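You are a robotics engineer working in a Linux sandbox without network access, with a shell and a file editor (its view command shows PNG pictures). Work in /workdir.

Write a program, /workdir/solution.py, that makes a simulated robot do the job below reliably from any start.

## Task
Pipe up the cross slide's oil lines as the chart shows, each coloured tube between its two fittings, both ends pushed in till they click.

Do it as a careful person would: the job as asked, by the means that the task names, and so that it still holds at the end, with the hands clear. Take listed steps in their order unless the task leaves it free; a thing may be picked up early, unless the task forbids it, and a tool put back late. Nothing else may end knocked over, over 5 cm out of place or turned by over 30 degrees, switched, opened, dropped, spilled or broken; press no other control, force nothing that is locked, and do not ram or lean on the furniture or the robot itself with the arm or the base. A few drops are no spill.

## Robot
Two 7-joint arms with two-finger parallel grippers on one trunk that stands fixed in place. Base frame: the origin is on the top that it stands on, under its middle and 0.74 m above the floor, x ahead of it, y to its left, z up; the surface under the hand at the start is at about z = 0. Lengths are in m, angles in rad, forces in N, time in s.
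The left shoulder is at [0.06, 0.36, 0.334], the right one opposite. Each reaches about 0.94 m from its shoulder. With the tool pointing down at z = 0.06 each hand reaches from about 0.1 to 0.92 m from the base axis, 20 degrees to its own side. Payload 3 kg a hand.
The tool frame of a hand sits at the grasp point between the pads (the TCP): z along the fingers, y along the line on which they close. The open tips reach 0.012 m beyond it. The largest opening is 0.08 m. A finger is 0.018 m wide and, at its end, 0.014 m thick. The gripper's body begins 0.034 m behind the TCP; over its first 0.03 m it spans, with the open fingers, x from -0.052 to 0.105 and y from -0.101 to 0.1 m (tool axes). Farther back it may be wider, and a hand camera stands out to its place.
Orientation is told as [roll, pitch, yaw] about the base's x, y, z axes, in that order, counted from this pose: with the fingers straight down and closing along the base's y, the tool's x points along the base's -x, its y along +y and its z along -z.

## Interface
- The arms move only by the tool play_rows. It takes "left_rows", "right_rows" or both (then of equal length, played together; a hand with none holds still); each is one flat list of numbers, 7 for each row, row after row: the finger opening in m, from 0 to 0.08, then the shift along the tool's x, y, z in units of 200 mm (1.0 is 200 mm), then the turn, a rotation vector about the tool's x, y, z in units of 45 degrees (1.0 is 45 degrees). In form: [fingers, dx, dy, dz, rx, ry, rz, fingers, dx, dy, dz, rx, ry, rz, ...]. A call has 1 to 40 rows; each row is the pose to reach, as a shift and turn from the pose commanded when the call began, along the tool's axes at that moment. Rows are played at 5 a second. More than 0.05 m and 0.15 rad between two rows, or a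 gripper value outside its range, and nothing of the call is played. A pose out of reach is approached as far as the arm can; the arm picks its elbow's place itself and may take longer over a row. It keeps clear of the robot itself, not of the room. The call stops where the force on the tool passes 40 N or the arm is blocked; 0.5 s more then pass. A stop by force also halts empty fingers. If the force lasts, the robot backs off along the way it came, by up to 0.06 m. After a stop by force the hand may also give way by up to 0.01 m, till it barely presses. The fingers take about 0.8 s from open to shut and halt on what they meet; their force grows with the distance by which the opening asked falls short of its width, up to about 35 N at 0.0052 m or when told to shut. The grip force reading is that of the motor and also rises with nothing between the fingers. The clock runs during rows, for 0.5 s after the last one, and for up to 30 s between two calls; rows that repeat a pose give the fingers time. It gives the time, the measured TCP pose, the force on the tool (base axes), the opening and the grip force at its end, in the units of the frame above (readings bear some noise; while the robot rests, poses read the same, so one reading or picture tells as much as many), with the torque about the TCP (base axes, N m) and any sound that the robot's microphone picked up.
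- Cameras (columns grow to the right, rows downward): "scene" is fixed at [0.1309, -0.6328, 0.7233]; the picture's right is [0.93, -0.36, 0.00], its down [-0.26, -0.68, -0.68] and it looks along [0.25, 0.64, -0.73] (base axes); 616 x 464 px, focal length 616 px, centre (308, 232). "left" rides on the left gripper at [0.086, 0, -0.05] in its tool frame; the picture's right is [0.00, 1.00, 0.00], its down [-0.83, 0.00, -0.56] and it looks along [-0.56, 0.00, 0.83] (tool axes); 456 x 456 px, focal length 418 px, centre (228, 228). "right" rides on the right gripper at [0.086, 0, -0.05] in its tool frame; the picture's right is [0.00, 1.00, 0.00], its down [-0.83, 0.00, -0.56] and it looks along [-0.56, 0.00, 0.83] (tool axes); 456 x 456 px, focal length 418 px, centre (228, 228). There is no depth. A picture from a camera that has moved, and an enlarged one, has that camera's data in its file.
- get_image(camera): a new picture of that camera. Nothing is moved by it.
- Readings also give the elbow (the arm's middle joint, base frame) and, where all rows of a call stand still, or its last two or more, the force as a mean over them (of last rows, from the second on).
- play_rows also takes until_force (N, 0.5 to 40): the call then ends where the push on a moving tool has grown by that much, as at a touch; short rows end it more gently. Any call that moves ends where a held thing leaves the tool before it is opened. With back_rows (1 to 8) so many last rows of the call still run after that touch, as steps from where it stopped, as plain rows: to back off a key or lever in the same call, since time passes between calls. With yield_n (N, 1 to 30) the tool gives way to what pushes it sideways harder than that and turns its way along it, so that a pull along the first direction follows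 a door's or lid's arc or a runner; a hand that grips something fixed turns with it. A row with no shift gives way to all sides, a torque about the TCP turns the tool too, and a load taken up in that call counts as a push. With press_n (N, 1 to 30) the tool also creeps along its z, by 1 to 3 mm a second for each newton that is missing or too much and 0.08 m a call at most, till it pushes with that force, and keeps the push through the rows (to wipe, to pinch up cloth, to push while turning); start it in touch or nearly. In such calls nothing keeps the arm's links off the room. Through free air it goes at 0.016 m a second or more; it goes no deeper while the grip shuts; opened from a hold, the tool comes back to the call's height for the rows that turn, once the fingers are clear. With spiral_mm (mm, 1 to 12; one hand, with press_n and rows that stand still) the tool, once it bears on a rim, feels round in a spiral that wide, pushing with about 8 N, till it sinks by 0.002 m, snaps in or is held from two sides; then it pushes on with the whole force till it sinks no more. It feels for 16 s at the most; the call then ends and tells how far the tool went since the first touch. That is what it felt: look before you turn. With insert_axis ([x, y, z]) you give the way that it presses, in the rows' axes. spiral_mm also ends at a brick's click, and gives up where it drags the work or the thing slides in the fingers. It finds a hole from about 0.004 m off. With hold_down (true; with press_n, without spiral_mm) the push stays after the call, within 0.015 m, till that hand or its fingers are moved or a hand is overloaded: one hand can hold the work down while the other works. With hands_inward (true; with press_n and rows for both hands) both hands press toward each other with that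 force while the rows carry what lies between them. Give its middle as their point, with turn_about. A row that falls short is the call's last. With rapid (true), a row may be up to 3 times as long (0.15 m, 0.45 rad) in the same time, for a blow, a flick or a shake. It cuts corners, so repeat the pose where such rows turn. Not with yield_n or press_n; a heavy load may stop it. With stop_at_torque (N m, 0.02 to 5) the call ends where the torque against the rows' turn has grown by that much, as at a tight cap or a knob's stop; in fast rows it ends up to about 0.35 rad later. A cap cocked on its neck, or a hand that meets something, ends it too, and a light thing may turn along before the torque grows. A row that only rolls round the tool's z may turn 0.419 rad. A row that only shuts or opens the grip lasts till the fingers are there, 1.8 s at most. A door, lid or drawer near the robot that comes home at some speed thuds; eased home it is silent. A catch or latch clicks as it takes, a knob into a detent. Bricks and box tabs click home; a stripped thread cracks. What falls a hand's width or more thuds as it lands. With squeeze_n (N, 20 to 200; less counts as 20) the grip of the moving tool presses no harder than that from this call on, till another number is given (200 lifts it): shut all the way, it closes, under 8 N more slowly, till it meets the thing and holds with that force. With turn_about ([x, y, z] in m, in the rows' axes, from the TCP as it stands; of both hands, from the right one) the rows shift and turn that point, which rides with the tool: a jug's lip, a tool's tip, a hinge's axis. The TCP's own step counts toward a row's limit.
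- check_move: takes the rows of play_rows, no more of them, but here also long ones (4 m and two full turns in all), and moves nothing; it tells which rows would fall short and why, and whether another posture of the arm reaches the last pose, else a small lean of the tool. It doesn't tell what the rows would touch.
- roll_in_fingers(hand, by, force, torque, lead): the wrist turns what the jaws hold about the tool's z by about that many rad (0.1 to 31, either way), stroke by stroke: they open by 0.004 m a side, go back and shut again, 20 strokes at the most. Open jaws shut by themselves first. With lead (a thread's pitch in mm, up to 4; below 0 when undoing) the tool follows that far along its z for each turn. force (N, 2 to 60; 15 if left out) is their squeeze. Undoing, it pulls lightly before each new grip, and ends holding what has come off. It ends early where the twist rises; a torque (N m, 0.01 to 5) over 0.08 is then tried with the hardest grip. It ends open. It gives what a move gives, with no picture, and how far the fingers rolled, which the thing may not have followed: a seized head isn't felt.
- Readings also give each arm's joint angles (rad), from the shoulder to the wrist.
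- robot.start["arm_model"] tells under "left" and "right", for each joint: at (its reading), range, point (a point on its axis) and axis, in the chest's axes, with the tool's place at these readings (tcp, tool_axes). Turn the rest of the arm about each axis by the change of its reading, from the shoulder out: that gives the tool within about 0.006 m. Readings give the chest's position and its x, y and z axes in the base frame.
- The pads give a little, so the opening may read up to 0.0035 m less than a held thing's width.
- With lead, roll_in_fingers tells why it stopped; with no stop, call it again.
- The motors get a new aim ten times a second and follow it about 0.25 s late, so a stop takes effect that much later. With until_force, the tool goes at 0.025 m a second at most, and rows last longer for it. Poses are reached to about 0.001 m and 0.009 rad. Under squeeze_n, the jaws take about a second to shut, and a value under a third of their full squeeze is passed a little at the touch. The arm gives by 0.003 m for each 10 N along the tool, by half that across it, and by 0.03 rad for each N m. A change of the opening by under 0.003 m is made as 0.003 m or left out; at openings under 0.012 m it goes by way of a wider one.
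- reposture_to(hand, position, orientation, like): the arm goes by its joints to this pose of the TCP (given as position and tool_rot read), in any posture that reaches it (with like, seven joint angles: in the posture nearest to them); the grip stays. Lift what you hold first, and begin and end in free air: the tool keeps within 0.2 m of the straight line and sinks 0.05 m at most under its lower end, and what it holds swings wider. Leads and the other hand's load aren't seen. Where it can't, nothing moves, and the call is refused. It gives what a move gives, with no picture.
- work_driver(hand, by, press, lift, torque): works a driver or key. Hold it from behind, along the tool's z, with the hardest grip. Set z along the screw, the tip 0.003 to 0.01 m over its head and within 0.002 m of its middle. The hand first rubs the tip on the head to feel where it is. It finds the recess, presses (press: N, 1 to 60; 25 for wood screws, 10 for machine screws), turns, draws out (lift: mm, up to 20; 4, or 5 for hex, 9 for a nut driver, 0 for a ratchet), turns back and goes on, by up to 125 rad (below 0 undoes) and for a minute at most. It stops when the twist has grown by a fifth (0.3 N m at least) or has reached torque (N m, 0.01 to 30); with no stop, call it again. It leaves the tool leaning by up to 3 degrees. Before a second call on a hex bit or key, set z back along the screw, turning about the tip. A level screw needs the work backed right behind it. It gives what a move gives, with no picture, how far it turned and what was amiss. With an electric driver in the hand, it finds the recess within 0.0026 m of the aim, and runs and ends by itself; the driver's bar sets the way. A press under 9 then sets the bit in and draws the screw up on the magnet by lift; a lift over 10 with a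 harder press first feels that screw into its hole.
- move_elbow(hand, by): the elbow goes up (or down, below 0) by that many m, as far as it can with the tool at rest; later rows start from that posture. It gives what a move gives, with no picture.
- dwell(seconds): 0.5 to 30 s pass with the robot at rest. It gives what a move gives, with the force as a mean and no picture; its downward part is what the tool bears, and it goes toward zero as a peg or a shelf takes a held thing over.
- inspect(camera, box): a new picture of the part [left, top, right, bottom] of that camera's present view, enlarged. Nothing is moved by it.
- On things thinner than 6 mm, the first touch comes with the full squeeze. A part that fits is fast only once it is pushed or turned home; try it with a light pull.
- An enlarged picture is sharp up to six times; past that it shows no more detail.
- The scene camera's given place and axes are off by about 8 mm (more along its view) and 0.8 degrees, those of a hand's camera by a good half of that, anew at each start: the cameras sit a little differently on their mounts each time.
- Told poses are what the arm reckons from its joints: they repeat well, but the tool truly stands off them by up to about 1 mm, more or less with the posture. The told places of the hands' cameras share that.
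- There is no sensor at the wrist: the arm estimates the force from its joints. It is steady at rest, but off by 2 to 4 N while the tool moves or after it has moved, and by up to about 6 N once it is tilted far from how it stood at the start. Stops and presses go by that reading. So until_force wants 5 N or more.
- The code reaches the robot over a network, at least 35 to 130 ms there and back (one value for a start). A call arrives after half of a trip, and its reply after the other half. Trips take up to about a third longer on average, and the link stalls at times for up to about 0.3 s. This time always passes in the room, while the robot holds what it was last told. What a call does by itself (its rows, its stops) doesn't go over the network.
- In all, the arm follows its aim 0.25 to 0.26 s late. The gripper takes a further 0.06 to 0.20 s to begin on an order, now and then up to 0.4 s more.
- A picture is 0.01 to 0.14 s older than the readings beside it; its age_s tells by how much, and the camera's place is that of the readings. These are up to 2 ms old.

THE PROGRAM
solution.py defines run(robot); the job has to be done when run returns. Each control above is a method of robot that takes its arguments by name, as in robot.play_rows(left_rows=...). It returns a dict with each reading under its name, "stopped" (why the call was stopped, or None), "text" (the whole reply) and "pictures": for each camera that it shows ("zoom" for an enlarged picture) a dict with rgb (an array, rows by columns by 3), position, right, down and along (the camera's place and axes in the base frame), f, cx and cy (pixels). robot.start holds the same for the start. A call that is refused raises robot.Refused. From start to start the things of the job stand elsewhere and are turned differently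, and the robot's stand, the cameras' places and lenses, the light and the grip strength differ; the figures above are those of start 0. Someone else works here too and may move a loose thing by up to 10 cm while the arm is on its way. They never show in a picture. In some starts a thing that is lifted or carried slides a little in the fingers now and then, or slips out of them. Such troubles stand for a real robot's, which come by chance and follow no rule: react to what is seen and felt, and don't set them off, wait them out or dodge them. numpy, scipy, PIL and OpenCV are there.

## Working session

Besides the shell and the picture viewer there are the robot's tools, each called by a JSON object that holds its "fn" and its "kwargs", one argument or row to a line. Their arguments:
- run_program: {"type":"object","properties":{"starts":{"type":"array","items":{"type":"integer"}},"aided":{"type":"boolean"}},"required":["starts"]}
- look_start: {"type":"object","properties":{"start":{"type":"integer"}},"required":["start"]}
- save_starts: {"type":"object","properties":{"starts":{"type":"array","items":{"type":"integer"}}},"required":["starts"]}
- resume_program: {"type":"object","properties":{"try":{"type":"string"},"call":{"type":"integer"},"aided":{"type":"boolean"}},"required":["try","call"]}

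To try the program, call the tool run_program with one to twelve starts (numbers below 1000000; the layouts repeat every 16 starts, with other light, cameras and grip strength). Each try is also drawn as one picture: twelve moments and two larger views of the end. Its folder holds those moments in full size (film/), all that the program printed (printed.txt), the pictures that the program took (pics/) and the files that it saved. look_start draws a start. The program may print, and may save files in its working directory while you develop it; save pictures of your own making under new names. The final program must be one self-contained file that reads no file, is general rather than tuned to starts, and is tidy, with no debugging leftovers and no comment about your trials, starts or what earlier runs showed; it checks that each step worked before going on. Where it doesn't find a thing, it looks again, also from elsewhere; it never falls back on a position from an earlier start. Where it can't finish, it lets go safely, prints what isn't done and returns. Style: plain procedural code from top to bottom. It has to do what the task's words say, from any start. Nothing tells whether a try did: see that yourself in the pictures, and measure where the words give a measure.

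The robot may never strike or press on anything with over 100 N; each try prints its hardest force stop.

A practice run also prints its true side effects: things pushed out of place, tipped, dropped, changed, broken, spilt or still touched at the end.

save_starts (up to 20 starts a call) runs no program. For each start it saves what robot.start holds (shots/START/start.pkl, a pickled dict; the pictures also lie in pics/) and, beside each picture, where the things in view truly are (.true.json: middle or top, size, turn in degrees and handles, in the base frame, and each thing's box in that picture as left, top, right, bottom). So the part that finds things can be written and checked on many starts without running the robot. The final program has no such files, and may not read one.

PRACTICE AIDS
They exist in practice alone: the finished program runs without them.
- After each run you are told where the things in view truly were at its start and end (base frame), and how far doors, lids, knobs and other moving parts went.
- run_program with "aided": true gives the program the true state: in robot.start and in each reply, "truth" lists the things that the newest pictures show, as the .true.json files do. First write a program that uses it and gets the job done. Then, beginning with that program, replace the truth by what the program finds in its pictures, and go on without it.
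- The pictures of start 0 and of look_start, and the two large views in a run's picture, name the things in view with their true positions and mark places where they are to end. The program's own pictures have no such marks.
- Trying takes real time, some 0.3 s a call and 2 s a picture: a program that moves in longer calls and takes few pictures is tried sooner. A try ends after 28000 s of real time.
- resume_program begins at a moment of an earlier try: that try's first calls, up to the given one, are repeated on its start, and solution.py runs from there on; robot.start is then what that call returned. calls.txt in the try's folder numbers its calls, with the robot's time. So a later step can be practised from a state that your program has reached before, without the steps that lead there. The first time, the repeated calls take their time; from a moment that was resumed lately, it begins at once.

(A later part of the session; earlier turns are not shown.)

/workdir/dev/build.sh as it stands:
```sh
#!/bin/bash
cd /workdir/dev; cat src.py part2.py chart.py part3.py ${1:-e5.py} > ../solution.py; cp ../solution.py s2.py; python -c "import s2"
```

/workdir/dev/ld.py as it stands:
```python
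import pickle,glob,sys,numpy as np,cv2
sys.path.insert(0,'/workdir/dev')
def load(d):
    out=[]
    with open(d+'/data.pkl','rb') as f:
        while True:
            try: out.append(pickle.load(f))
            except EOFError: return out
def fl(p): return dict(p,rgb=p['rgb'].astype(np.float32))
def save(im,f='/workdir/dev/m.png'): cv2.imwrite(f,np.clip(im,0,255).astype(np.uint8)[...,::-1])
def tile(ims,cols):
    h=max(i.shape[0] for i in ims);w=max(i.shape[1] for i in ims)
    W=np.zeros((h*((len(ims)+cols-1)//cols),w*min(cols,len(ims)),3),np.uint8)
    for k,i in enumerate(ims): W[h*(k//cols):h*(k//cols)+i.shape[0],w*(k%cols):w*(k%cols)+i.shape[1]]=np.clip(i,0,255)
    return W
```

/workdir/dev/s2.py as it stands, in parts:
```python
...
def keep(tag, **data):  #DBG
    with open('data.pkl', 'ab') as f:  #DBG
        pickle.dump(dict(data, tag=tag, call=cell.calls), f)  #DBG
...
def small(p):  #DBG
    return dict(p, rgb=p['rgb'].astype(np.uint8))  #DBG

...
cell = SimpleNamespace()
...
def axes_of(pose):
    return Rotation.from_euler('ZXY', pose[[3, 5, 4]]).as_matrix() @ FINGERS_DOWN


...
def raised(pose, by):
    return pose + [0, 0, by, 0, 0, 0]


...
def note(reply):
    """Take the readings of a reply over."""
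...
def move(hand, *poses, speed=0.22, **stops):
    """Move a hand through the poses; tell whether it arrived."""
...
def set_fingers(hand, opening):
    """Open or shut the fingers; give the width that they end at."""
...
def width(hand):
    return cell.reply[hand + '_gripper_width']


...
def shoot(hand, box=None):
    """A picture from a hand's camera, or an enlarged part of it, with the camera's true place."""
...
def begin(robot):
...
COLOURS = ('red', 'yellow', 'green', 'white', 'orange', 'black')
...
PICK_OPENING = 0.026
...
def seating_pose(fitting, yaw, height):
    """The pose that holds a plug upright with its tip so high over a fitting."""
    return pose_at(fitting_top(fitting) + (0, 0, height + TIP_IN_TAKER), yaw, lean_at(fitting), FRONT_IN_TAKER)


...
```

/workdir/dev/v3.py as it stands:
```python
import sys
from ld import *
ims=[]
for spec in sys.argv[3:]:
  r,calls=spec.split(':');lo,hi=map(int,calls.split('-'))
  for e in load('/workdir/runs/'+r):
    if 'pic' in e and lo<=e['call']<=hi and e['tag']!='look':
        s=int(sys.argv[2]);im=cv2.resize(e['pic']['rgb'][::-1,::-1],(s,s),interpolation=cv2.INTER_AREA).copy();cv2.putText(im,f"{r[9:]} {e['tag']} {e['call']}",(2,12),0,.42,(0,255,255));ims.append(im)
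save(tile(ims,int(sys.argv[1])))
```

View /workdir/dev/m.png

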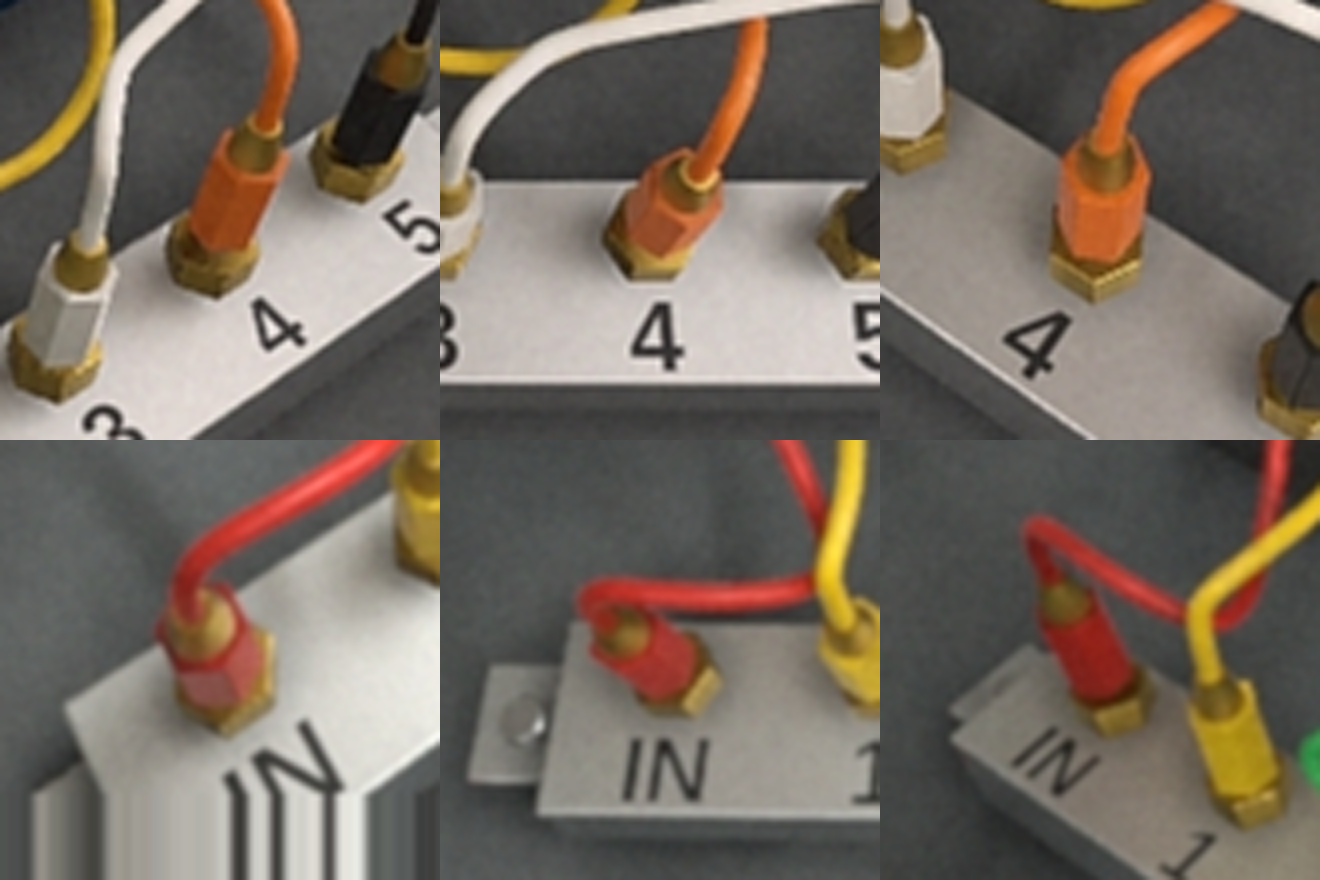

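```bash
cd /workdir/runs; sed -n 318,334p 021_start13/calls.txt; grep "\] rig" 021_start13/log.txt 021_start15/log.txt 021_start6/log.txt; sed -n 320,330p 021_start15/calls.txt;  sed -n 118,125p 021_start6/calls.txt; cd ../dev; python v3.py 4 380 021_start13:319-328 021_start15:322-325 && echo ok
```

```text
318 703.0 s play_rows
319 705.2 s play_rows
320 705.3 s inspect
321 707.1 s play_rows
322 715.1 s play_rows
323 715.2 s inspect
324 716.7 s play_rows
325 721.6 s play_rows
326 721.7 s inspect
327 723.6 s play_rows
328 727.3 s play_rows
329 728.7 s play_rows
330 730.1 s play_rows
331 731.9 s play_rows
332 732.0 s get_image
333 735.2 s play_rows
334 735.3 s get_image
021_start13/log.txt:[2 6] right to [0.4, -0.58, 0.38, 0.0, 0.5985] miss [0, 0, 0, -2, -5, 0] q [-0.4, -0.13, -0.04, 2.06, -0.25, 1.74, -0.41] F [0.2, 0.1, 2.0] w 0.08  
021_start13/log.txt:[16 32] right to [0.3772, 0.0474, 0.3302, -0.0, 0.5985] miss [0, 0, 3, -1, 3, -2] q [0.21, 0.2, 0.59, 1.85, 0.31, 1.56, 0.74] F [0.2, -0.5, 1.6] w 0.08  
021_start13/log.txt:[18 34] right to [0.3358, 0.0455, 0.3136, -0.9, 0.45] miss [0, 0, -1, -1, 7, 4] q [0.13, -0.22, 0.68, 2.35, 0.71, 1.02, 1.31] F [0.7, 0.7, 2.0] w 0.08  
021_start13/log.txt:[20 37] right to [0.2858, 0.0474, 0.2188, -0.0, 0.1] miss [0, 0, 1, 6, 3, -5] q [0.22, -0.08, 0.83, 2.44, 0.19, 0.83, 0.9] F [0.1, 0.8, 2.4] w 0.08  
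021_start13/log.txt:[22 40] right to [0.3358, 0.0493, 0.3136, 0.9, 0.45] miss [0, -1, 0, -1, -1, 0] q [0.26, 0.18, 0.74, 1.91, -0.06, 1.56, 0.14] F [-0.6, -0.8, -0.1] w 0.08  
021_start13/log.txt:[23 40] rig [0.2689, 0.05, -0.0, -0.0038] mount [4.0, 4.0, 9.3, 4.8, -3.2, -1.5, -3.8, 2.0, 5.4, -0.8, -7.3, 0.5] [11, 12, 12, 10, 11, 11, 12, 12] rms 0.4786
021_start13/log.txt:[24 44] right to [0.337, -0.0112, 0.3692, 0.0, -0.3] miss [0, 0, 0, 0, 0, 0] q [0.13, -0.61, 0.77, 2.47, 0.24, 0.94, 0.72] F [0.1, -0.2, 0.9] w 0.08  
021_start13/log.txt:[26 46] right to [0.3429, -0.37, 0.3602, 0.0, 0.5985] miss [-1, 1, 0, -2, -1, 0] q [-0.03, -0.44, 0.0, 2.41, -0.01, 1.76, -0.02] F [1.5, 0.0, 1.3] w 0.08  
021_start13/log.txt:[28 49] right to [0.3429, -0.09, 0.3602, 0.0, 0.5985] miss [0, 0, 0, -1, -1, -5] q [0.21, -0.2, 0.35, 2.18, 0.36, 1.67, 0.48] F [0.8, -0.1, 1.2] w 0.08  
021_start13/log.txt:[30 52] right to [0.3429, 0.19, 0.3602, 0.0, 0.5985] miss [0, 0, 1, 1, 2, 2] q [0.52, 0.47, 0.54, 1.44, 0.28, 1.61, 1.01] F [-0.4, -0.4, 2.0] w 0.08  
021_start13/log.txt:[32 56] right to [0.4, -0.58, 0.38, 0.0, 0.5985] miss [0, 0, -3, 0, 2, 6] q [-0.22, -0.12, -0.22, 2.06, -0.26, 1.75, -0.4] F [-0.3, 0.9, 0.6] w 0.08  
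021_start13/log.txt:[45 107] right to [0.2889, -0.0628, 0.5327, 0.0, 0.0] miss [0, 0, 0, 0, 0, -4] q [-0.08, -1.03, 0.39, 2.52, 1.2, 1.49, 0.13] F [0.9, -1.1, 1.3] w 0.04  
021_start13/log.txt:[46 110] right to [0.2389, -0.0169, 0.4941, 0.0, 0.0] miss [0, 0, 0, 0, 0, 3] q [0.03, -1.17, 0.52, 2.64, 1.33, 1.39, 0.21] F [1.7, 0.5, 1.2] w 0.04  
021_start13/log.txt:[48 112] right fingers 0.0 0.0113 27.0 [1.0, 0.2, 4.6]
021_start13/log.txt:[52 124] right to [0.4234, -0.2992, 0.336, 1.0, 0.0] miss [0, 0, 1, -5, -2, 0] q [-0.16, -0.59, 0.3, 2.6, 0.18, 1.11, -0.99] F [0.3, -0.4, 1.0] w 0.0113  
021_start13/log.txt:[54 129] right to [0.2686, -0.05, 0.156, 1.0, 0.0] miss [-1, -1, -1, 3, -3, 2] q [0.15, -0.26, 0.92, 2.8, 0.41, 0.54, -0.31] F [0.3, 1.1, 1.3] w 0.0113  
021_start13/log.txt:[56 130] right to [0.2686, -0.05, 0.166, 1.0, 0.0] miss [0, 0, 0, 3, 5, -3] q [0.16, -0.3, 0.9, 2.79, 0.42, 0.59, -0.32] F [-0.1, 1.7, 0.3] w 0.0113  
021_start13/log.txt:[57 132] right to [0.2686, -0.05, 0.073, 1.0, 0.0] miss [0, 0, 0, -5, 0, 0] q [0.04, 0.2, 0.8, 2.77, -0.58, 0.27, 0.4] F [-0.3, 1.5, 3.1] w 0.0113  
021_start13/log.txt:[59 134] right to [0.2686, -0.05, 0.062, 1.0, 0.0] miss [0, 1, 4, 4, -1, 0] q [0.1, 0.24, 0.73, 2.75, -0.66, 0.26, 0.45] F [0.8, 3.0, 3.6] w 0.0112 stopped in row 7 (right hand): the force on the tool changed by as much as was asked; the  
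021_start13/log.txt:[61 140] right fingers 0.026 0.0262 0.1 [0.7, 1.1, 1.4]
021_start13/log.txt:[62 141] right to [0.2692, -0.0482, 0.0813, 1.002, 0.007] miss [1, 0, -1, 0, -2, 0] q [0.01, 0.18, 0.86, 2.77, -0.49, 0.3, 0.33] F [-0.4, 1.6, -0.2] w 0.0262  
021_start13/log.txt:[63 143] right to [0.2692, -0.0482, 0.1963, 1.002, 0.007] miss [-1, 1, 1, 0, -2, 0] q [0.16, -0.42, 0.9, 2.75, 0.49, 0.73, -0.37] F [-0.3, 0.7, 0.2] w 0.0262  
021_start13/log.txt:[65 146] right to [0.421, -0.2747, 0.3602, 0.0, 0.5985] miss [1, 0, 0, -4, 6, -3] q [-0.34, -0.19, 0.48, 2.15, 0.15, 1.76, 0.1] F [0.1, 1.5, 0.9] w 0.0797  
021_start13/log.txt:[67 149] right to [0.4395, -0.2999, 0.2162, 0.0, 0.5985] miss [0, 1, 0, 5, 1, 0] q [-0.34, 0.04, 0.47, 2.31, 0.05, 1.39, 0.1] F [1.3, 0.3, 1.8] w 0.0797  
021_start13/log.txt:[70 156] right to [0.3971, -0.3114, 0.0314, 1.6057, 0.0] miss [1, -1, 0, -2, -3, -3] q [0.06, 0.26, 0.03, 2.86, -0.17, 0.03, -1.34] F [0.3, -0.6, 1.8] w 0.0257  
021_start13/log.txt:[71 158] right to [0.3971, -0.3114, 0.0134, 1.6057, 0.0] miss [1, 0, 3, -3, 5, -2] q [0.12, 0.32, -0.02, 2.84, -0.18, -0.01, -1.32] F [0.0, -0.3, 1.9] w 0.0256 stopped in row 5 (right hand): the force on the tool changed by as much as was asked; the  
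021_start13/log.txt:[72 160] right fingers 0.0 0.0124 27.4 [-0.6, 0.3, 1.3]
021_start13/log.txt:[73 162] right to [0.3971, -0.3114, 0.1234, 1.6057, 0.0] miss [-1, 0, -1, 7, -3, -3] q [-0.05, -0.14, 0.22, 2.92, 0.1, 0.36, -1.54] F [-0.1, -0.2, -0.3] w 0.0124  
021_start13/log.txt:[74 166] right to [0.3705, -0.0589, 0.2202, 1.5708, -0.8203] miss [1, 0, 0, -7, 3, 0] q [0.52, -0.23, 0.14, 2.73, 1.51, 0.64, -2.2] F [-0.5, 1.3, 1.7] w 0.0124  
021_start13/log.txt:[79 176] right fingers 0.026 0.0257 0.1 [-0.9, 1.2, 1.1]
021_start13/log.txt:[80 178] right to [0.3705, -0.1392, 0.2513, 1.5708, -0.8203] miss [1, -1, 2, 0, 0, 3] q [0.38, -0.45, 0.01, 2.86, 1.22, 0.81, -2.09] F [0.3, 1.1, 1.0] w 0.0257  
021_start13/log.txt:[81 183] right to [0.4, -0.58, 0.38, 0.0, 0.5985] miss [2, -1, -3, 9, 4, 4] q [-0.77, -0.12, 0.32, 2.06, -0.22, 1.74, -0.45] F [1.6, 1.2, 2.0] w 0.0798  
021_start13/log.txt:[122 272] right to [0.2136, 0.0347, 0.1562, 0.0, 0.5985] miss [0, 0, 0, -3, 6, -2] q [-0.9, -0.38, 1.9, 2.38, 0.9, 1.25, 0.39] F [0.9, -0.4, 2.4] w 0.0798  
021_start13/log.txt:[125 277] right to [0.1654, 0.0282, 0.0333, 0.733, 0.25] miss [1, 0, 0, 3, -2, -2] q [-0.86, -0.59, 2.25, 2.47, 0.97, 0.76, -0.18] F [0.8, -0.8, 2.0] w 0.0259  
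021_start13/log.txt:[126 279] right to [0.1654, 0.0282, 0.0153, 0.733, 0.25] miss [0, 0, 1, 2, -4, -2] q [-0.89, -0.64, 2.3, 2.45, 1.02, 0.75, -0.21] F [0.0, 0.0, 1.5] w 0.0259  
021_start13/log.txt:[127 280] right fingers 0.0 0.0113 27.3 [0.0, 0.1, 1.4]
021_start13/log.txt:[128 282] right to [0.1654, 0.0282, 0.1253, 0.733, 0.25] miss [0, 0, 0, -6, 1, 5] q [-0.52, -0.32, 1.83, 2.54, 0.62, 0.84, 0.07] F [0.1, -0.5, 0.3] w 0.0113  
021_start13/log.txt:[129 288] right to [0.2385, -0.0084, 0.4854, 1.5708, -0.8203] miss [-1, 1, 0, 0, 2, -5] q [0.64, -0.92, 0.25, 2.66, 0.94, 0.91, -1.14] F [-0.5, 0.1, 1.5] w 0.0113  
021_start13/log.txt:[137 312] right to [0.3276, -0.2094, 0.0608, 1.885, 0.0] miss [-1, 0, 0, 0, 0, 2] q [0.39, 0.07, 0.1, 2.99, -0.08, 0.09, -1.31] F [0.6, -1.2, 2.2] w 0.0113  
021_start13/log.txt:[138 313] right to [0.3102, -0.2192, 0.0358, 1.885, 0.0] miss [0, 0, 0, 0, 0, 2] q [0.51, 0.18, -0.05, 3.01, -0.18, -0.04, -1.24] F [0.7, 0.7, 2.7] w 0.0113  
021_start13/log.txt:[139 315] right to [0.3102, -0.2192, 0.0208, 1.885, 0.0] miss [0, 1, 0, 0, 0, 2] q [0.54, 0.26, -0.07, 2.99, -0.18, -0.1, -1.24] F [0.5, -0.5, 1.3] w 0.0113  
021_start13/log.txt:[140 316] right fingers 0.026 0.0263 0.0 [0.5, -0.5, 1.4]
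021_start13/log.txt:[141 317] right to [0.3105, -0.2184, 0.0461, 1.885, 0.0] miss [-1, -1, 0, 0, 2, 0] q [0.47, 0.12, -0.01, 3.02, -0.19, -0.0, -1.24] F [-0.2, -0.4, -0.3] w 0.0263  
021_start13/log.txt:[142 319] right to [0.3314, -0.2066, 0.1611, 1.885, 0.0] miss [0, 0, 0, 0, -2, -2] q [0.33, -0.39, 0.23, 2.99, 0.18, 0.54, -1.49] F [-0.5, -0.7, 0.4] w 0.0263  
021_start13/log.txt:[144 324] right to [0.3498, -0.2092, 0.3602, 0.0, 0.5985] miss [0, 0, 0, 2, -5, 2] q [-0.21, -0.39, 0.5, 2.32, 0.3, 1.76, 0.17] F [0.2, 0.3, -0.1] w 0.0799  
021_start13/log.txt:[146 327] right to [0.3471, -0.1924, 0.1562, 0.0, 0.5985] miss [0, 0, 0, 4, 6, 4] q [-0.18, 0.0, 0.6, 2.55, 0.25, 1.16, 0.24] F [0.5, -0.4, 1.0] w 0.0799  
021_start13/log.txt:[149 333] right to [0.3024, -0.2043, 0.0314, 1.4661, 0.0] miss [0, -1, 0, -2, 2, -5] q [0.53, 0.22, -0.17, 2.95, -0.82, -0.04, -0.28] F [0.0, -0.3, 1.3] w 0.026  
021_start13/log.txt:[150 335] right to [0.3024, -0.2043, 0.0134, 1.4661, 0.0] miss [0, -1, 0, -2, 1, 5] q [0.64, 0.32, -0.28, 2.92, -0.84, -0.12, -0.25] F [-0.1, -0.4, 1.8] w 0.026  
021_start13/log.txt:[151 336] right fingers 0.0 0.012 27.2 [-0.2, 0.0, 1.9]
021_start13/log.txt:[152 339] right to [0.3259, -0.1892, 0.1234, 1.4661, 0.0] miss [-1, 1, 0, -2, 4, -5] q [0.08, -0.24, 0.61, 2.98, 0.36, 0.38, -1.13] F [-0.3, -0.4, -0.5] w 0.012  
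021_start13/log.txt:[153 344] right to [0.2397, -0.0073, 0.4834, 1.5708, -0.8203] miss [1, -2, 1, 4, -4, 3] q [0.45, -0.96, 0.36, 2.65, 1.07, 1.03, -1.23] F [-0.5, -0.3, 2.0] w 0.0119  
021_start13/log.txt:[158 354] right fingers 0.026 0.0264 0.1 [-0.7, -0.4, 1.6]
021_start13/log.txt:[159 355] right to [0.2397, -0.0877, 0.5146, 1.5708, -0.8203] miss [0, 0, -1, -4, -6, 3] q [0.41, -1.13, 0.16, 2.68, 0.91, 1.24, -1.21] F [-1.1, -0.5, 0.1] w 0.0264  
021_start13/log.txt:[160 360] right to [0.4, -0.58, 0.38, 0.0, 0.5985] miss [1, 0, 3, -4, -6, 0] q [-0.56, -0.13, 0.11, 2.06, -0.24, 1.75, -0.43] F [1.0, 0.6, 0.9] w 0.0796  
021_start13/log.txt:[184 410] right to [0.424, 0.0472, 0.2667, 0.0, 0.0] miss [0, 0, 1, -4, 3, -2] q [0.03, -0.04, 0.73, 2.42, 1.48, 0.62, -0.46] F [0.0, -0.3, 1.0] w 0.0396  
021_start13/log.txt:[185 413] right to [0.374, 0.0931, 0.2281, 0.0, 0.0] miss [0, 0, 0, -6, 3, -2] q [0.13, 0.08, 0.82, 2.4, 1.7, 0.42, -0.62] F [-0.6, -0.4, 0.7] w 0.0396  
021_start13/log.txt:[187 415] right fingers 0.0 0.0115 27.1 [-0.8, 1.0, 7.0]
021_start13/log.txt:[191 426] right to [0.4439, 0.0363, 0.18, 0.0, 0.0] miss [1, -1, 0, -3, -7, 2] q [0.41, 0.24, 0.39, 2.21, -0.14, 0.71, 0.9] F [-0.4, 0.1, 1.0] w 0.0113  
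021_start13/log.txt:[192 428] right to [0.4439, 0.0363, 0.087, 0.0, 0.0] miss [-1, 0, 0, 4, 5, -5] q [0.47, 0.44, 0.32, 2.2, -0.26, 0.54, 0.98] F [-1.1, -0.7, 1.2] w 0.0113  
021_start13/log.txt:[194 430] right to [0.4439, 0.0363, 0.076, 0.0, 0.0] miss [0, 1, 4, 5, 3, 7] q [0.47, 0.46, 0.31, 2.2, -0.27, 0.51, 0.98] F [-0.9, 2.6, 2.5] w 0.0113 stopped in row 7 (right hand): the force on the tool changed by as much as was asked; the  
021_start13/log.txt:[196 435] right fingers 0.026 0.0263 0.2 [-0.3, 0.7, 2.9]
021_start13/log.txt:[197 437] right to [0.4432, 0.037, 0.0961, -0.003, 0.002] miss [0, 0, 0, 0, 0, 0] q [0.47, 0.42, 0.32, 2.21, -0.25, 0.54, 0.98] F [-0.8, 0.3, 0.3] w 0.0263  
021_start13/log.txt:[198 439] right to [0.4432, 0.037, 0.2111, -0.003, 0.002] miss [-1, 0, 0, 1, 0, 0] q [0.41, 0.18, 0.4, 2.19, -0.09, 0.78, 0.87] F [0.3, -0.3, 1.2] w 0.0263  
021_start13/log.txt:[200 441] right to [0.2385, 0.1184, 0.2616, -0.6, -0.1] miss [0, 1, 1, 0, 1, 3] q [0.62, -0.01, 0.62, 2.27, -0.11, 0.91, 1.91] F [1.1, -0.3, 1.5] w 0.08  
021_start13/log.txt:[202 443] right to [0.2617, 0.0497, 0.2815, 0.0, 0.1] miss [1, 0, 0, 0, 3, 3] q [0.63, -0.2, 0.45, 2.4, 0.22, 0.98, 0.94] F [-0.6, 0.2, 1.0] w 0.08  
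021_start13/log.txt:[204 446] right to [0.2385, -0.019, 0.2616, 0.6, -0.1] miss [0, 0, 0, -3, 3, -3] q [0.75, -0.48, 0.38, 2.74, 0.17, 0.77, 0.38] F [-0.7, -0.2, 2.3] w 0.08  
021_start13/log.txt:[206 449] right to [0.3947, -0.2332, 0.3602, 0.0, 0.5985] miss [0, 0, 1, 2, -5, 2] q [0.37, -0.23, -0.09, 2.21, 0.14, 1.73, 0.26] F [-0.5, 0.1, 1.7] w 0.08  
021_start13/log.txt:[208 452] right to [0.4, -0.58, 0.38, 0.0, 0.5985] miss [-1, 0, 0, -1, 4, -2] q [0.05, -0.14, -0.47, 2.06, -0.29, 1.77, -0.37] F [-0.1, 1.6, 1.6] w 0.08  
021_start13/log.txt:[217 478] right to [0.2579, -0.0721, 0.5405, 0.0, -0.3491] miss [1, 0, -1, 2, 0, -4] q [0.1, -1.32, 0.43, 2.68, 1.13, 1.14, 0.35] F [-1.0, -0.1, 0.5] w 0.04  
021_start13/log.txt:[218 480] right to [0.2314, -0.0158, 0.4933, 0.0, -0.3491] miss [0, 1, 0, 4, -3, 2] q [0.16, -1.36, 0.65, 2.74, 1.31, 1.02, 0.41] F [-0.1, -0.1, 1.4] w 0.04  
021_start13/log.txt:[220 482] right fingers 0.0 0.0115 27.4 [-0.8, 0.4, 0.9]
021_start13/log.txt:[224 494] right to [0.1617, 0.0024, 0.336, 0.0, -0.3491] miss [0, 0, 0, 4, 0, -2] q [0.41, -0.96, 0.94, 2.63, 0.47, 1.08, 0.93] F [0.6, -0.1, 0.5] w 0.0113  
021_start13/log.txt:[226 498] right to [0.3699, 0.1846, 0.1607, 0.0, -0.3491] miss [1, 0, 1, -5, 2, 0] q [-1.08, -0.71, 2.15, 2.03, 0.45, 0.6, 0.87] F [-1.1, -1.7, 0.5] w 0.0113  
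021_start13/log.txt:[228 500] right to [0.3699, 0.1846, 0.1707, 0.0, -0.3491] miss [-1, 0, 0, 5, 2, 0] q [-1.07, -0.69, 2.13, 2.03, 0.44, 0.61, 0.87] F [-0.3, -1.0, 0.0] w 0.0113  
021_start13/log.txt:[229 502] right to [0.3699, 0.1846, 0.0777, 0.0, -0.3491] miss [1, 0, 0, -5, -1, 6] q [-1.21, -0.84, 2.32, 2.0, 0.56, 0.46, 0.84] F [-1.2, -1.0, 1.1] w 0.0113  
021_start13/log.txt:[231 504] right to [0.3699, 0.1846, 0.0667, 0.0, -0.3491] miss [0, 1, 2, -3, 0, 2] q [-1.22, -0.86, 2.34, 1.99, 0.57, 0.45, 0.84] F [-0.8, 1.7, 4.7] w 0.0113  
021_start13/log.txt:[233 509] right fingers 0.026 0.0262 0.1 [-1.2, -0.9, 0.6]
021_start13/log.txt:[234 510] right to [0.3691, 0.1851, 0.0852, -0.0014, -0.368] miss [0, 0, 0, -2, 0, 0] q [-1.18, -0.84, 2.29, 2.01, 0.55, 0.47, 0.85] F [-1.5, -0.6, -0.7] w 0.0263  
021_start13/log.txt:[235 512] right to [0.3691, 0.1851, 0.2002, -0.0014, -0.368] miss [0, 0, 0, 0, -2, 0] q [-1.0, -0.67, 2.05, 2.03, 0.4, 0.65, 0.89] F [-0.2, -1.5, 0.3] w 0.0262  
021_start13/log.txt:[237 515] right to [0.2429, 0.0376, 0.3602, 0.0, 0.5985] miss [1, 0, 1, 1, 2, 2] q [-0.19, -0.29, 1.03, 2.14, 0.65, 1.64, 0.64] F [0.2, 0.0, 1.0] w 0.08  
021_start13/log.txt:[239 520] right to [0.4, -0.58, 0.38, 0.0, 0.5985] miss [1, 0, 1, -1, 2, 4] q [-0.56, -0.12, 0.12, 2.05, -0.24, 1.75, -0.43] F [-0.6, 1.1, 2.4] w 0.08  
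021_start13/log.txt:[264 578] right to [0.4774, 0.1217, 0.2727, 0.0, 0.0] miss [-2, 0, -2, 8, -3, -6] q [0.07, 0.26, 0.78, 2.15, 1.23, 0.43, -0.29] F [0.3, -1.6, 1.5] w 0.04  
021_start13/log.txt:[265 581] right to [0.4274, 0.1677, 0.2341, 0.0, 0.0] miss [1, 0, 0, -3, -3, 1] q [0.12, 0.4, 0.9, 2.12, 1.35, 0.21, -0.41] F [-1.0, 0.6, 0.3] w 0.04  
021_start13/log.txt:[267 582] right fingers 0.0 0.013 27.5 [-1.9, 0.0, 7.7]
021_start13/log.txt:[271 594] right to [0.2693, 0.15, 0.166, 0.0, 0.0] miss [0, -1, 1, 4, -4, 3] q [0.95, 0.25, 0.23, 2.22, -0.09, 0.68, 1.24] F [-0.6, -0.9, 1.5] w 0.013  
021_start13/log.txt:[272 596] right to [0.2693, 0.15, 0.073, 0.0, 0.0] miss [-1, 1, 0, -5, 8, -4] q [0.99, 0.46, 0.18, 2.2, -0.16, 0.5, 1.3] F [0.0, -0.9, 1.9] w 0.013  
021_start13/log.txt:[274 598] right to [0.2693, 0.15, 0.062, 0.0, 0.0] miss [0, 1, 4, 2, 0, 4] q [0.99, 0.48, 0.18, 2.2, -0.18, 0.47, 1.3] F [-1.0, -0.8, 2.2] w 0.0127 stopped in row 7 (right hand): the force on the tool changed by as much as was asked; the  
021_start13/log.txt:[276 610] right fingers 0.026 0.0254 0.0 [0.3, -1.1, 2.5]
021_start13/log.txt:[277 612] right to [0.2699, 0.1495, 0.083, 0.0089, 0.004] miss [0, 0, 0, 0, 0, 2] q [0.97, 0.44, 0.2, 2.22, -0.15, 0.47, 1.27] F [-0.1, -0.8, 0.0] w 0.0256  
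< truncated lines 107-456 >
...far: 2, the hardest at 41 N']
021_start6/log.txt:[356 764] right to [0.4282, -0.2407, 0.0134, 2.618, 0.0] miss [0, 0, 0, 3, 3, 5] q [0.32, 0.37, -0.01, 2.7, -0.04, 0.07, -2.28] F [0.4, -0.3, 0.4] w 0.0263  ['hardest press of base, trunk or arm so far: 47 N', 'stops so far: 2, the hardest at 41 N']
021_start6/log.txt:[357 765] right fingers 0.0 0.0122 39.9 [0.5, -0.3, 0.3]
021_start6/log.txt:[358 767] right to [0.4282, -0.2407, 0.1234, 2.618, 0.0] miss [0, -1, 0, -6, -3, -3] q [0.24, -0.03, 0.07, 2.77, 0.02, 0.4, -2.32] F [2.1, 0.2, 0.6] w 0.0122  ['hardest press of base, trunk or arm so far: 47 N', 'stops so far: 2, the hardest at 41 N']
021_start6/log.txt:[359 772] right to [0.3698, -0.0171, 0.2182, 1.5708, -0.8203] miss [-1, 0, -1, 2, 0, 1] q [0.59, -0.15, 0.17, 2.66, 1.59, 0.58, -2.2] F [0.9, -0.3, 0.3] w 0.0122  ['hardest press of base, trunk or arm so far: 47 N', 'stops so far: 2, the hardest at 41 N']
021_start6/log.txt:[364 781] right fingers 0.026 0.0263 0.0 [0.9, -0.2, 1.3]
021_start6/log.txt:[365 783] right to [0.3698, -0.0974, 0.2493, 1.5708, -0.8203] miss [0, 0, 0, 2, 0, 2] q [0.48, -0.38, 0.06, 2.81, 1.33, 0.73, -2.09] F [1.2, -0.1, 0.1] w 0.0263  ['hardest press of base, trunk or arm so far: 47 N', 'stops so far: 2, the hardest at 41 N']
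021_start6/log.txt:[366 788] right to [0.4, -0.58, 0.38, 0.0, 0.5985] miss [-2, -1, 0, -4, -3, 3] q [-0.76, -0.13, 0.3, 2.07, -0.22, 1.74, -0.45] F [-0.3, -0.3, -0.5] w 0.0799  ['hardest press of base, trunk or arm so far: 47 N', 'stops so far: 2, the hardest at 41 N']
021_start6/log.txt:[383 817] right to [0.2897, -0.367, 0.3602, 0.0, 0.5985] miss [-1, 1, 0, 2, 3, -3] q [-0.53, -0.68, 0.44, 2.54, 0.12, 1.83, -0.27] F [-1.3, -1.0, -0.2] w 0.0799  ['hardest press of base, trunk or arm so far: 47 N', 'stops so far: 2, the hardest at 41 N']
021_start6/log.txt:[385 820] right to [0.2903, -0.3664, 0.1562, 0.0, 0.5985] miss [1, 1, 0, -2, -1, 2] q [-0.57, -0.29, 0.59, 2.83, 0.14, 1.16, -0.15] F [-1.3, -1.6, 0.2] w 0.0799  ['hardest press of base, trunk or arm so far: 47 N', 'stops so far: 2, the hardest at 41 N']
021_start6/log.txt:[388 825] right to [0.2493, -0.3662, 0.0345, 0.3491, 0.7] miss [0, -1, 0, -1, 2, 5] q [-0.64, 0.26, 0.61, 2.86, -0.5, 0.83, 0.14] F [-1.3, -0.4, -0.2] w 0.0263  ['hardest press of base, trunk or arm so far: 47 N', 'stops so far: 2, the hardest at 41 N']
021_start6/log.txt:[389 826] right to [0.2493, -0.3662, 0.0165, 0.3491, 0.7] miss [0, 0, 1, -1, -5, -1] q [-0.63, 0.35, 0.57, 2.83, -0.6, 0.8, 0.23] F [-0.4, -1.1, -0.6] w 0.0263  ['hardest press of base, trunk or arm so far: 47 N', 'stops so far: 2, the hardest at 41 N']
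021_start6/log.txt:[390 828] right fingers 0.0 0.0122 39.9 [-0.4, -1.4, -0.6]
021_start6/log.txt:[391 830] right to [0.2493, -0.3662, 0.1265, 0.3491, 0.7] miss [0, 1, -1, 0, 2, 0] q [-0.58, -0.25, 0.76, 2.92, 0.01, 1.09, -0.26] F [-1.8, -1.4, -1.0] w 0.0122  ['hardest press of base, trunk or arm so far: 47 N', 'stops so far: 2, the hardest at 41 N']
021_start6/log.txt:[392 837] right to [0.4633, -0.3967, 0.0696, 3.002, 0.0] miss [0, -1, 0, 0, 0, 5] q [-0.1, 0.19, 0.0, 2.7, -0.02, 0.25, -3.08] F [0.4, 0.3, 0.8] w 0.0122  ['hardest press of base, trunk or arm so far: 47 N', 'stops so far: 2, the hardest at 41 N']
021_start6/log.txt:[393 839] right to [0.4633, -0.3967, 0.0446, 3.002, 0.0] miss [1, 1, 0, 0, 3, -2] q [-0.11, 0.28, 0.02, 2.68, -0.02, 0.18, -3.08] F [1.7, 0.2, 0.1] w 0.0122  ['hardest press of base, trunk or arm so far: 47 N', 'stops so far: 2, the hardest at 41 N']
021_start6/log.txt:[394 840] right to [0.4633, -0.3967, 0.0296, 3.002, 0.0] miss [0, 0, 0, 0, 1, -2] q [-0.12, 0.34, 0.02, 2.67, -0.02, 0.13, -3.08] F [-0.4, 0.8, 0.5] w 0.0122  ['hardest press of base, trunk or arm so far: 47 N', 'stops so far: 2, the hardest at 41 N']
021_start6/log.txt:[395 842] right fingers 0.026 0.0263 0.1 [-0.4, 0.8, 0.5]
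021_start6/log.txt:[396 843] right to [0.4629, -0.3972, 0.0545, 3.002, 0.001] miss [0, 0, -1, 0, 0, 0] q [-0.13, 0.25, 0.03, 2.69, -0.02, 0.2, -3.08] F [0.9, -0.3, 1.5] w 0.0263  ['hardest press of base, trunk or arm so far: 47 N', 'stops so far: 2, the hardest at 41 N']
021_start6/log.txt:[397 845] right to [0.4629, -0.3972, 0.1695, 3.002, 0.001] miss [0, 0, 1, 0, -5, 4] q [-0.14, -0.13, 0.05, 2.7, 0.01, 0.57, -3.1] F [0.5, -0.2, 0.0] w 0.0263  ['hardest press of base, trunk or arm so far: 47 N', 'stops so far: 2, the hardest at 41 N']
021_start6/log.txt:[399 851] right to [0.5082, -0.397, 0.3602, 0.0, 0.5985] miss [0, 0, 0, 2, 1, 4] q [-0.61, 0.09, 0.56, 1.87, -0.06, 1.8, -0.03] F [0.1, -0.3, -1.6] w 0.0795  ['hardest press of base, trunk or arm so far: 47 N', 'stops so far: 2, the hardest at 41 N']
021_start6/log.txt:[401 854] right to [0.4113, -0.4527, 0.1562, 0.0, 0.5985] miss [1, 0, 0, 2, -3, -3] q [-0.76, 0.12, 0.55, 2.42, -0.18, 1.22, -0.07] F [1.5, -0.8, 0.7] w 0.0795  ['hardest press of base, trunk or arm so far: 47 N', 'stops so far: 2, the hardest at 41 N']
021_start6/log.txt:[404 860] right to [0.3676, -0.4652, 0.0314, 1.4661, 0.0] miss [-1, 0, 0, 0, -2, -2] q [-0.4, 0.24, 0.01, 2.9, -0.21, 0.0, -1.65] F [-0.1, 0.4, 0.6] w 0.0263  ['hardest press of base, trunk or arm so far: 47 N', 'stops so far: 2, the hardest at 41 N']
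021_start6/log.txt:[405 862] right to [0.3676, -0.4652, 0.0134, 1.4661, 0.0] miss [0, 0, 0, -2, -2, -2] q [-0.35, 0.32, -0.03, 2.88, -0.21, -0.06, -1.64] F [0.5, -1.2, 0.0] w 0.0263  ['hardest press of base, trunk or arm so far: 47 N', 'stops so far: 2, the hardest at 41 N']
021_start6/log.txt:[406 863] right fingers 0.0 0.0122 39.7 [0.8, 1.3, 1.3]
021_start6/log.txt:[407 865] right to [0.3676, -0.4652, 0.1234, 1.4661, 0.0] miss [0, 0, 1, -2, -2, -2] q [-0.6, -0.2, 0.32, 2.96, 0.18, 0.37, -1.92] F [0.0, -0.2, 1.9] w 0.0122  ['hardest press of base, trunk or arm so far: 47 N', 'stops so far: 2, the hardest at 41 N']
021_start6/log.txt:[408 871] right to [0.2898, -0.006, 0.484, 1.5708, -0.8203] miss [0, -1, 1, 4, -5, 1] q [-0.14, -1.03, 0.61, 2.54, 1.34, 1.42, -1.46] F [1.2, 0.0, 0.3] w 0.0122  ['hardest press of base, trunk or arm so far: 47 N', 'stops so far: 2, the hardest at 41 N']
021_start6/log.txt:[413 881] right fingers 0.026 0.0263 0.0 [-0.3, -1.7, 0.3]
021_start6/log.txt:[414 883] right to [0.2898, -0.0863, 0.5152, 1.5708, -0.8203] miss [0, 0, 0, -6, -4, -1] q [-0.16, -1.08, 0.39, 2.56, 1.16, 1.57, -1.49] F [0.1, -0.8, 0.3] w 0.0263  ['hardest press of base, trunk or arm so far: 47 N', 'stops so far: 2, the hardest at 41 N']
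021_start6/log.txt:[415 888] right to [0.4, -0.58, 0.38, 0.0, 0.5985] miss [1, 0, 1, 0, 4, -2] q [-1.31, -0.18, 0.82, 2.06, -0.17, 1.73, -0.52] F [0.0, -1.8, -0.3] w 0.0799  ['hardest press of base, trunk or arm so far: 47 N', 'stops so far: 2, the hardest at 41 N']
021_start6/log.txt:[416 890] right repostured [-0.23, -0.13, -0.2, 2.06, -0.26, 1.75, -0.4] [0.3998, -0.5798, 0.3802, 0.002, 0.597, 0.0] None
021_start6/log.txt:[440 939] right to [0.42, 0.0065, 0.2667, 0.0, 0.0] miss [1, 0, 0, 3, -6, -2] q [0.37, -0.12, 0.32, 2.51, 1.46, 0.67, -0.5] F [0.9, 0.1, 0.5] w 0.04  ['hardest press of base, trunk or arm so far: 47 N', 'stops so far: 2, the hardest at 41 N']
021_start6/log.txt:[441 942] right to [0.37, 0.0525, 0.2281, 0.0, 0.0] miss [0, 0, 0, -7, 6, -1] q [0.46, -0.04, 0.41, 2.51, 1.71, 0.53, -0.64] F [0.9, -0.9, 1.5] w 0.04  ['hardest press of base, trunk or arm so far: 47 N', 'stops so far: 2, the hardest at 41 N']
021_start6/log.txt:[443 943] right fingers 0.0 0.0111 40.2 [-0.1, -3.3, 1.7]
021_start6/log.txt:[447 954] right to [0.4316, 0.0785, 0.1799, 0.0, 0.0] miss [1, -1, 0, 4, 2, 3] q [0.67, 0.29, 0.2, 2.12, -0.08, 0.74, 0.92] F [0.6, -0.9, 1.6] w 0.0111  ['hardest press of base, trunk or arm so far: 47 N', 'stops so far: 2, the hardest at 41 N']
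021_start6/log.txt:[448 956] right to [0.4316, 0.0785, 0.0869, 0.0, 0.0] miss [0, 1, 0, 4, -5, 0] q [0.7, 0.48, 0.16, 2.12, -0.15, 0.55, 0.97] F [2.2, -0.2, 1.0] w 0.0111  ['hardest press of base, trunk or arm so far: 47 N', 'stops so far: 2, the hardest at 41 N']
021_start6/log.txt:[450 958] right to [0.4316, 0.0785, 0.0759, 0.0, 0.0] miss [-1, 0, 2, -5, -3, -1] q [0.71, 0.49, 0.15, 2.12, -0.15, 0.53, 0.98] F [-0.3, 0.9, 1.9] w 0.0111 stopped in row 7 (right hand): the force on the tool changed by as much as was asked; the  ['hardest press of base, trunk or arm so far: 47 N', 'stops so far: 2, the hardest at 41 N']
021_start6/log.txt:[452 968] right fingers 0.026 0.0263 0.0 [0.8, -0.8, -0.1]
021_start6/log.txt:[453 969] right to [0.43, 0.0781, 0.0946, 0.0025, -0.016] miss [0, -1, 0, -2, 0, 0] q [0.69, 0.45, 0.17, 2.16, -0.13, 0.52, 0.96] F [1.0, 0.7, 0.6] w 0.0263  ['hardest press of base, trunk or arm so far: 47 N', 'stops so far: 2, the hardest at 41 N']
021_start6/log.txt:[454 971] right to [0.43, 0.0781, 0.2096, 0.0025, -0.016] miss [-1, 0, 0, 0, 0, 0] q [0.66, 0.22, 0.21, 2.14, -0.06, 0.76, 0.91] F [0.8, -0.7, -0.1] w 0.0263  ['hardest press of base, trunk or arm so far: 47 N', 'stops so far: 2, the hardest at 41 N']
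021_start6/log.txt:[456 976] right to [0.4, -0.58, 0.38, 0.0, 0.5985] miss [1, -1, 0, -1, 1, 4] q [0.1, -0.13, -0.52, 2.05, -0.29, 1.77, -0.37] F [0.0, -0.9, -0.8] w 0.0799  ['hardest press of base, trunk or arm so far: 47 N', 'stops so far: 2, the hardest at 41 N']
021_start6/log.txt:[467 1001] right to [0.3396, -0.0628, 0.5327, 0.0, 0.0] miss [0, 0, -1, 1, 5, -2] q [0.33, -0.78, 0.15, 2.46, 0.96, 1.18, 0.19] F [1.2, 1.0, -0.1] w 0.04  ['hardest press of base, trunk or arm so far: 47 N', 'stops so far: 2, the hardest at 41 N']
021_start6/log.txt:[468 1003] right to [0.2896, -0.0169, 0.4941, 0.0, 0.0] miss [1, 0, 0, 4, -11, 0] q [0.41, -0.85, 0.29, 2.59, 1.08, 1.02, 0.23] F [0.8, -0.5, 0.5] w 0.04  ['hardest press of base, trunk or arm so far: 47 N', 'stops so far: 2, the hardest at 41 N']
021_start6/log.txt:[470 1005] right fingers 0.0 0.0111 40.5 [0.0, -1.0, 3.8]
021_start6/log.txt:[474 1016] right to [0.3924, -0.2465, 0.336, 1.0, 0.0] miss [-1, -1, 0, -4, 5, 1] q [0.3, -0.62, 0.02, 2.65, 0.01, 1.12, -0.68] F [0.9, 0.1, 1.1] w 0.0111  ['hardest press of base, trunk or arm so far: 47 N', 'stops so far: 2, the hardest at 41 N']
021_start6/log.txt:[476 1021] right to [0.3197, 0.0293, 0.1559, 1.0, 0.0] miss [-1, 0, 0, 5, -4, 4] q [0.54, 0.08, 0.44, 2.51, -0.05, 0.56, 0.02] F [1.1, 0.2, 0.0] w 0.0111  ['hardest press of base, trunk or arm so far: 47 N', 'stops so far: 2, the hardest at 41 N']
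021_start6/log.txt:[478 1022] right to [0.3197, 0.0293, 0.1659, 1.0, 0.0] miss [0, 1, 0, -4, -3, -5] q [0.54, 0.05, 0.44, 2.5, -0.05, 0.59, 0.02] F [2.1, -0.2, 1.0] w 0.0111  ['hardest press of base, trunk or arm so far: 47 N', 'stops so far: 2, the hardest at 41 N']
021_start6/log.txt:[479 1025] right to [0.3197, 0.0293, 0.0729, 1.0, 0.0] miss [-1, 0, 0, 4, 2, 0] q [0.6, 0.31, 0.34, 2.49, -0.28, 0.37, 0.18] F [0.4, -0.2, -0.4] w 0.0111  ['hardest press of base, trunk or arm so far: 47 N', 'stops so far: 2, the hardest at 41 N']
021_start6/log.txt:[481 1027] right to [0.3197, 0.0293, 0.0619, 1.0, 0.0] miss [0, 0, 4, 4, -2, 3] q [0.61, 0.34, 0.32, 2.48, -0.3, 0.35, 0.2] F [0.8, 2.0, 1.6] w 0.0111 stopped in row 7 (right hand): the force on the tool changed by as much as was asked; the  ['hardest press of base, trunk or arm so far: 47 N', 'stops so far: 2, the hardest at 41 N']
021_start6/log.txt:[483 1032] right fingers 0.026 0.0259 0.1 [1.0, 0.3, -0.5]
021_start6/log.txt:[484 1033] right to [0.319, 0.03, 0.0814, 0.998, 0.0] miss [0, 1, 0, 0, 0, 0] q [0.6, 0.29, 0.35, 2.49, -0.26, 0.38, 0.18] F [0.4, 0.3, 0.6] w 0.0259  ['hardest press of base, trunk or arm so far: 47 N', 'stops so far: 2, the hardest at 41 N']
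021_start6/log.txt:[485 1035] right to [0.319, 0.03, 0.1964, 0.998, 0.0] miss [0, -1, 0, 0, -1, 0] q [0.53, -0.02, 0.46, 2.49, 0.02, 0.67, -0.03] F [0.7, 0.3, -0.3] w 0.0259  ['hardest press of base, trunk or arm so far: 47 N', 'stops so far: 2, the hardest at 41 N']
021_start6/log.txt:[487 1038] right to [0.406, -0.2169, 0.3602, 0.0, 0.5985] miss [1, 0, 0, -2, 2, 0] q [0.19, -0.17, 0.1, 2.16, 0.18, 1.73, 0.26] F [0.6, -0.7, 0.1] w 0.0795  ['hardest press of base, trunk or arm so far: 47 N', 'stops so far: 2, the hardest at 41 N']
021_start6/log.txt:[489 1041] right to [0.3954, -0.2098, 0.1562, 0.0, 0.5985] miss [0, 0, 0, 1, 4, -2] q [0.2, 0.1, 0.13, 2.42, 0.19, 1.2, 0.22] F [-0.8, -0.4, 0.8] w 0.0795  ['hardest press of base, trunk or arm so far: 47 N', 'stops so far: 2, the hardest at 41 N']
021_start6/log.txt:[492 1046] right to [0.3455, -0.2199, 0.0314, 0.8727, 0.0] miss [1, 0, 0, -2, -2, -3] q [0.44, 0.23, -0.02, 2.92, -0.14, -0.02, -0.31] F [1.3, 0.5, 1.7] w 0.0259  ['hardest press of base, trunk or arm so far: 47 N', 'stops so far: 2, the hardest at 41 N']
021_start6/log.txt:[493 1048] right to [0.3455, -0.2199, 0.0134, 0.8727, 0.0] miss [0, 0, 0, -2, -2, -3] q [0.46, 0.31, -0.04, 2.9, -0.14, -0.08, -0.3] F [0.0, -0.5, 0.1] w 0.0259  ['hardest press of base, trunk or arm so far: 47 N', 'stops so far: 2, the hardest at 41 N']
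021_start6/log.txt:[494 1049] right fingers 0.0 0.0126 40.0 [0.2, -0.4, 0.4]
021_start6/log.txt:[495 1051] right to [0.3455, -0.2199, 0.1234, 0.8727, 0.0] miss [0, 0, 0, 7, -2, 5] q [0.32, -0.21, 0.16, 2.98, 0.11, 0.36, -0.5] F [0.3, -0.7, 1.3] w 0.0126  ['hardest press of base, trunk or arm so far: 47 N', 'stops so far: 2, the hardest at 41 N']
021_start6/log.txt:[496 1055] right to [0.3699, 0.0229, 0.218, 1.5708, -0.8203] miss [1, 1, -1, -7, 7, 2] q [0.67, -0.06, 0.18, 2.56, 1.63, 0.51, -2.17] F [0.7, -0.9, 0.7] w 0.0126  ['hardest press of base, trunk or arm so far: 47 N', 'stops so far: 2, the hardest at 41 N']
021_start6/log.txt:[501 1064] right fingers 0.026 0.0255 0.2 [1.1, -0.7, 0.4]
021_start6/log.txt:[502 1066] right to [0.3699, -0.0574, 0.2491, 1.5708, -0.8203] miss [0, 0, 0, 0, 3, 2] q [0.57, -0.31, 0.08, 2.74, 1.4, 0.65, -2.08] F [0.4, -2.0, 1.6] w 0.0255  ['hardest press of base, trunk or arm so far: 47 N', 'stops so far: 2, the hardest at 41 N']
021_start6/log.txt:[503 1071] right to [0.4, -0.58, 0.38, 0.0, 0.5985] miss [1, -1, -1, 0, -5, 6] q [-0.66, -0.12, 0.2, 2.06, -0.23, 1.74, -0.44] F [0.3, -0.3, 1.5] w 0.0799  ['hardest press of base, trunk or arm so far: 47 N', 'stops so far: 2, the hardest at 41 N']
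021_start6/log.txt:[520 1098] right to [0.4, -0.58, 0.38, 0.0, 0.5985] miss [1, 0, 0, 1, -1, -2] q [-0.65, -0.12, 0.2, 2.06, -0.23, 1.74, -0.44] F [0.7, -1.3, 0.6] w 0.0799  ['hardest press of base, trunk or arm so far: 47 N', 'stops so far: 2, the hardest at 41 N']
320 703.7 s play_rows
321 706.0 s play_rows
322 708.2 s play_rows
323 708.2 s inspect
324 710.1 s play_rows
325 714.4 s play_rows
326 715.8 s play_rows
327 717.1 s play_rows
328 718.9 s play_rows
329 718.9 s get_image
330 721.2 s play_rows
118 263.6 s play_rows
119 265.8 s play_rows
120 265.9 s inspect
121 267.6 s play_rows
122 272.3 s play_rows
123 272.4 s inspect
124 273.8 s play_rows
125 278.4 s play_rows
ok
```

```bash
cd /workdir/dev; cat > mkres.py <<'E'
import sys,subprocess
from ld import *
e=[e for e in load('/workdir/runs/'+sys.argv[1]) if e['tag']=='rig'][0]
head=f'''

LIMIT = 99999
def restore(robot, calls):
    begin(robot); cell.calls = calls
    cell.rig = np.array({e['rig'].tolist()})
    cell.mount = {{h: np.array(v) for h, v in { {h: v.tolist() for h, v in e['mount'].items()} }.items()}}
    cell.lines = {{'red': ('OUT', 'IN'), 'yellow': ('1', 'WAY'), 'green': ('2', 'GIB'), 'white': ('3', 'NUT'), 'orange': ('4', 'STOP'), 'black': ('5', 'SCREW')}}
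    cell.partner = {{a: b for ends in cell.lines.values() for a, b in (ends, ends[::-1])}}
    cell.places = {{c: cell.rig[:3] for c in COLOURS}}
def truth(colour, hand):
    r = cell.robot.get_image(camera=hand)
    return [t['centre'] for t in r.get('truth', []) if t['name'] == colour + ' tube end']
'''
open('er.py','w').write(head+open(sys.argv[2]).read())
subprocess.run(['./build.sh','er.py'])
E
cat > r1.py <<'E'
def run(robot):
    restore(robot, 327)
    hand, colour, fitting, yaw = 'right', 'orange', '4', 1.0
    cell.opening[hand] = 0.0
    def say(tag):
        keep('hover', pic=small(shoot(hand, [128, 240, 328, 440])), fitting=fitting)
        print(tag, truth(colour, hand), np.round((cell.pose[hand] - seating_pose(fitting, yaw, -0.01))[:3] * 1000, 1), cell.reply[hand + '_ft_force'], width(hand), [l for l in cell.reply['text'].split('\n') if 'heard' in l])
    say('before')
    down = axes_of(cell.pose[hand]).T @ (0, 0, -1)
    note(cell.robot.play_rows(**{hand + '_rows': [0.0] * 35}, press_n=22, spiral_mm=4, insert_axis=down.tolist()))
    print([l for l in cell.reply['text'].split('\n') if not l.startswith(('left_', 'right_', 'chest', 't:', 'truth'))])
    say('pressed')
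    set_fingers(hand, PICK_OPENING)
    say('opened')
    for k in range(4):
        move(hand, raised(cell.pose[hand], 0.006), speed=0.1)
        say('up')
    move(hand, raised(cell.pose[hand], 0.11), speed=0.15)
    say('clear')
E
python mkres.py 021_start13 r1.py; python v3.py 4 380 021_start13:319-328 021_start15:322-325 && echo ok
```

```text
ok
```

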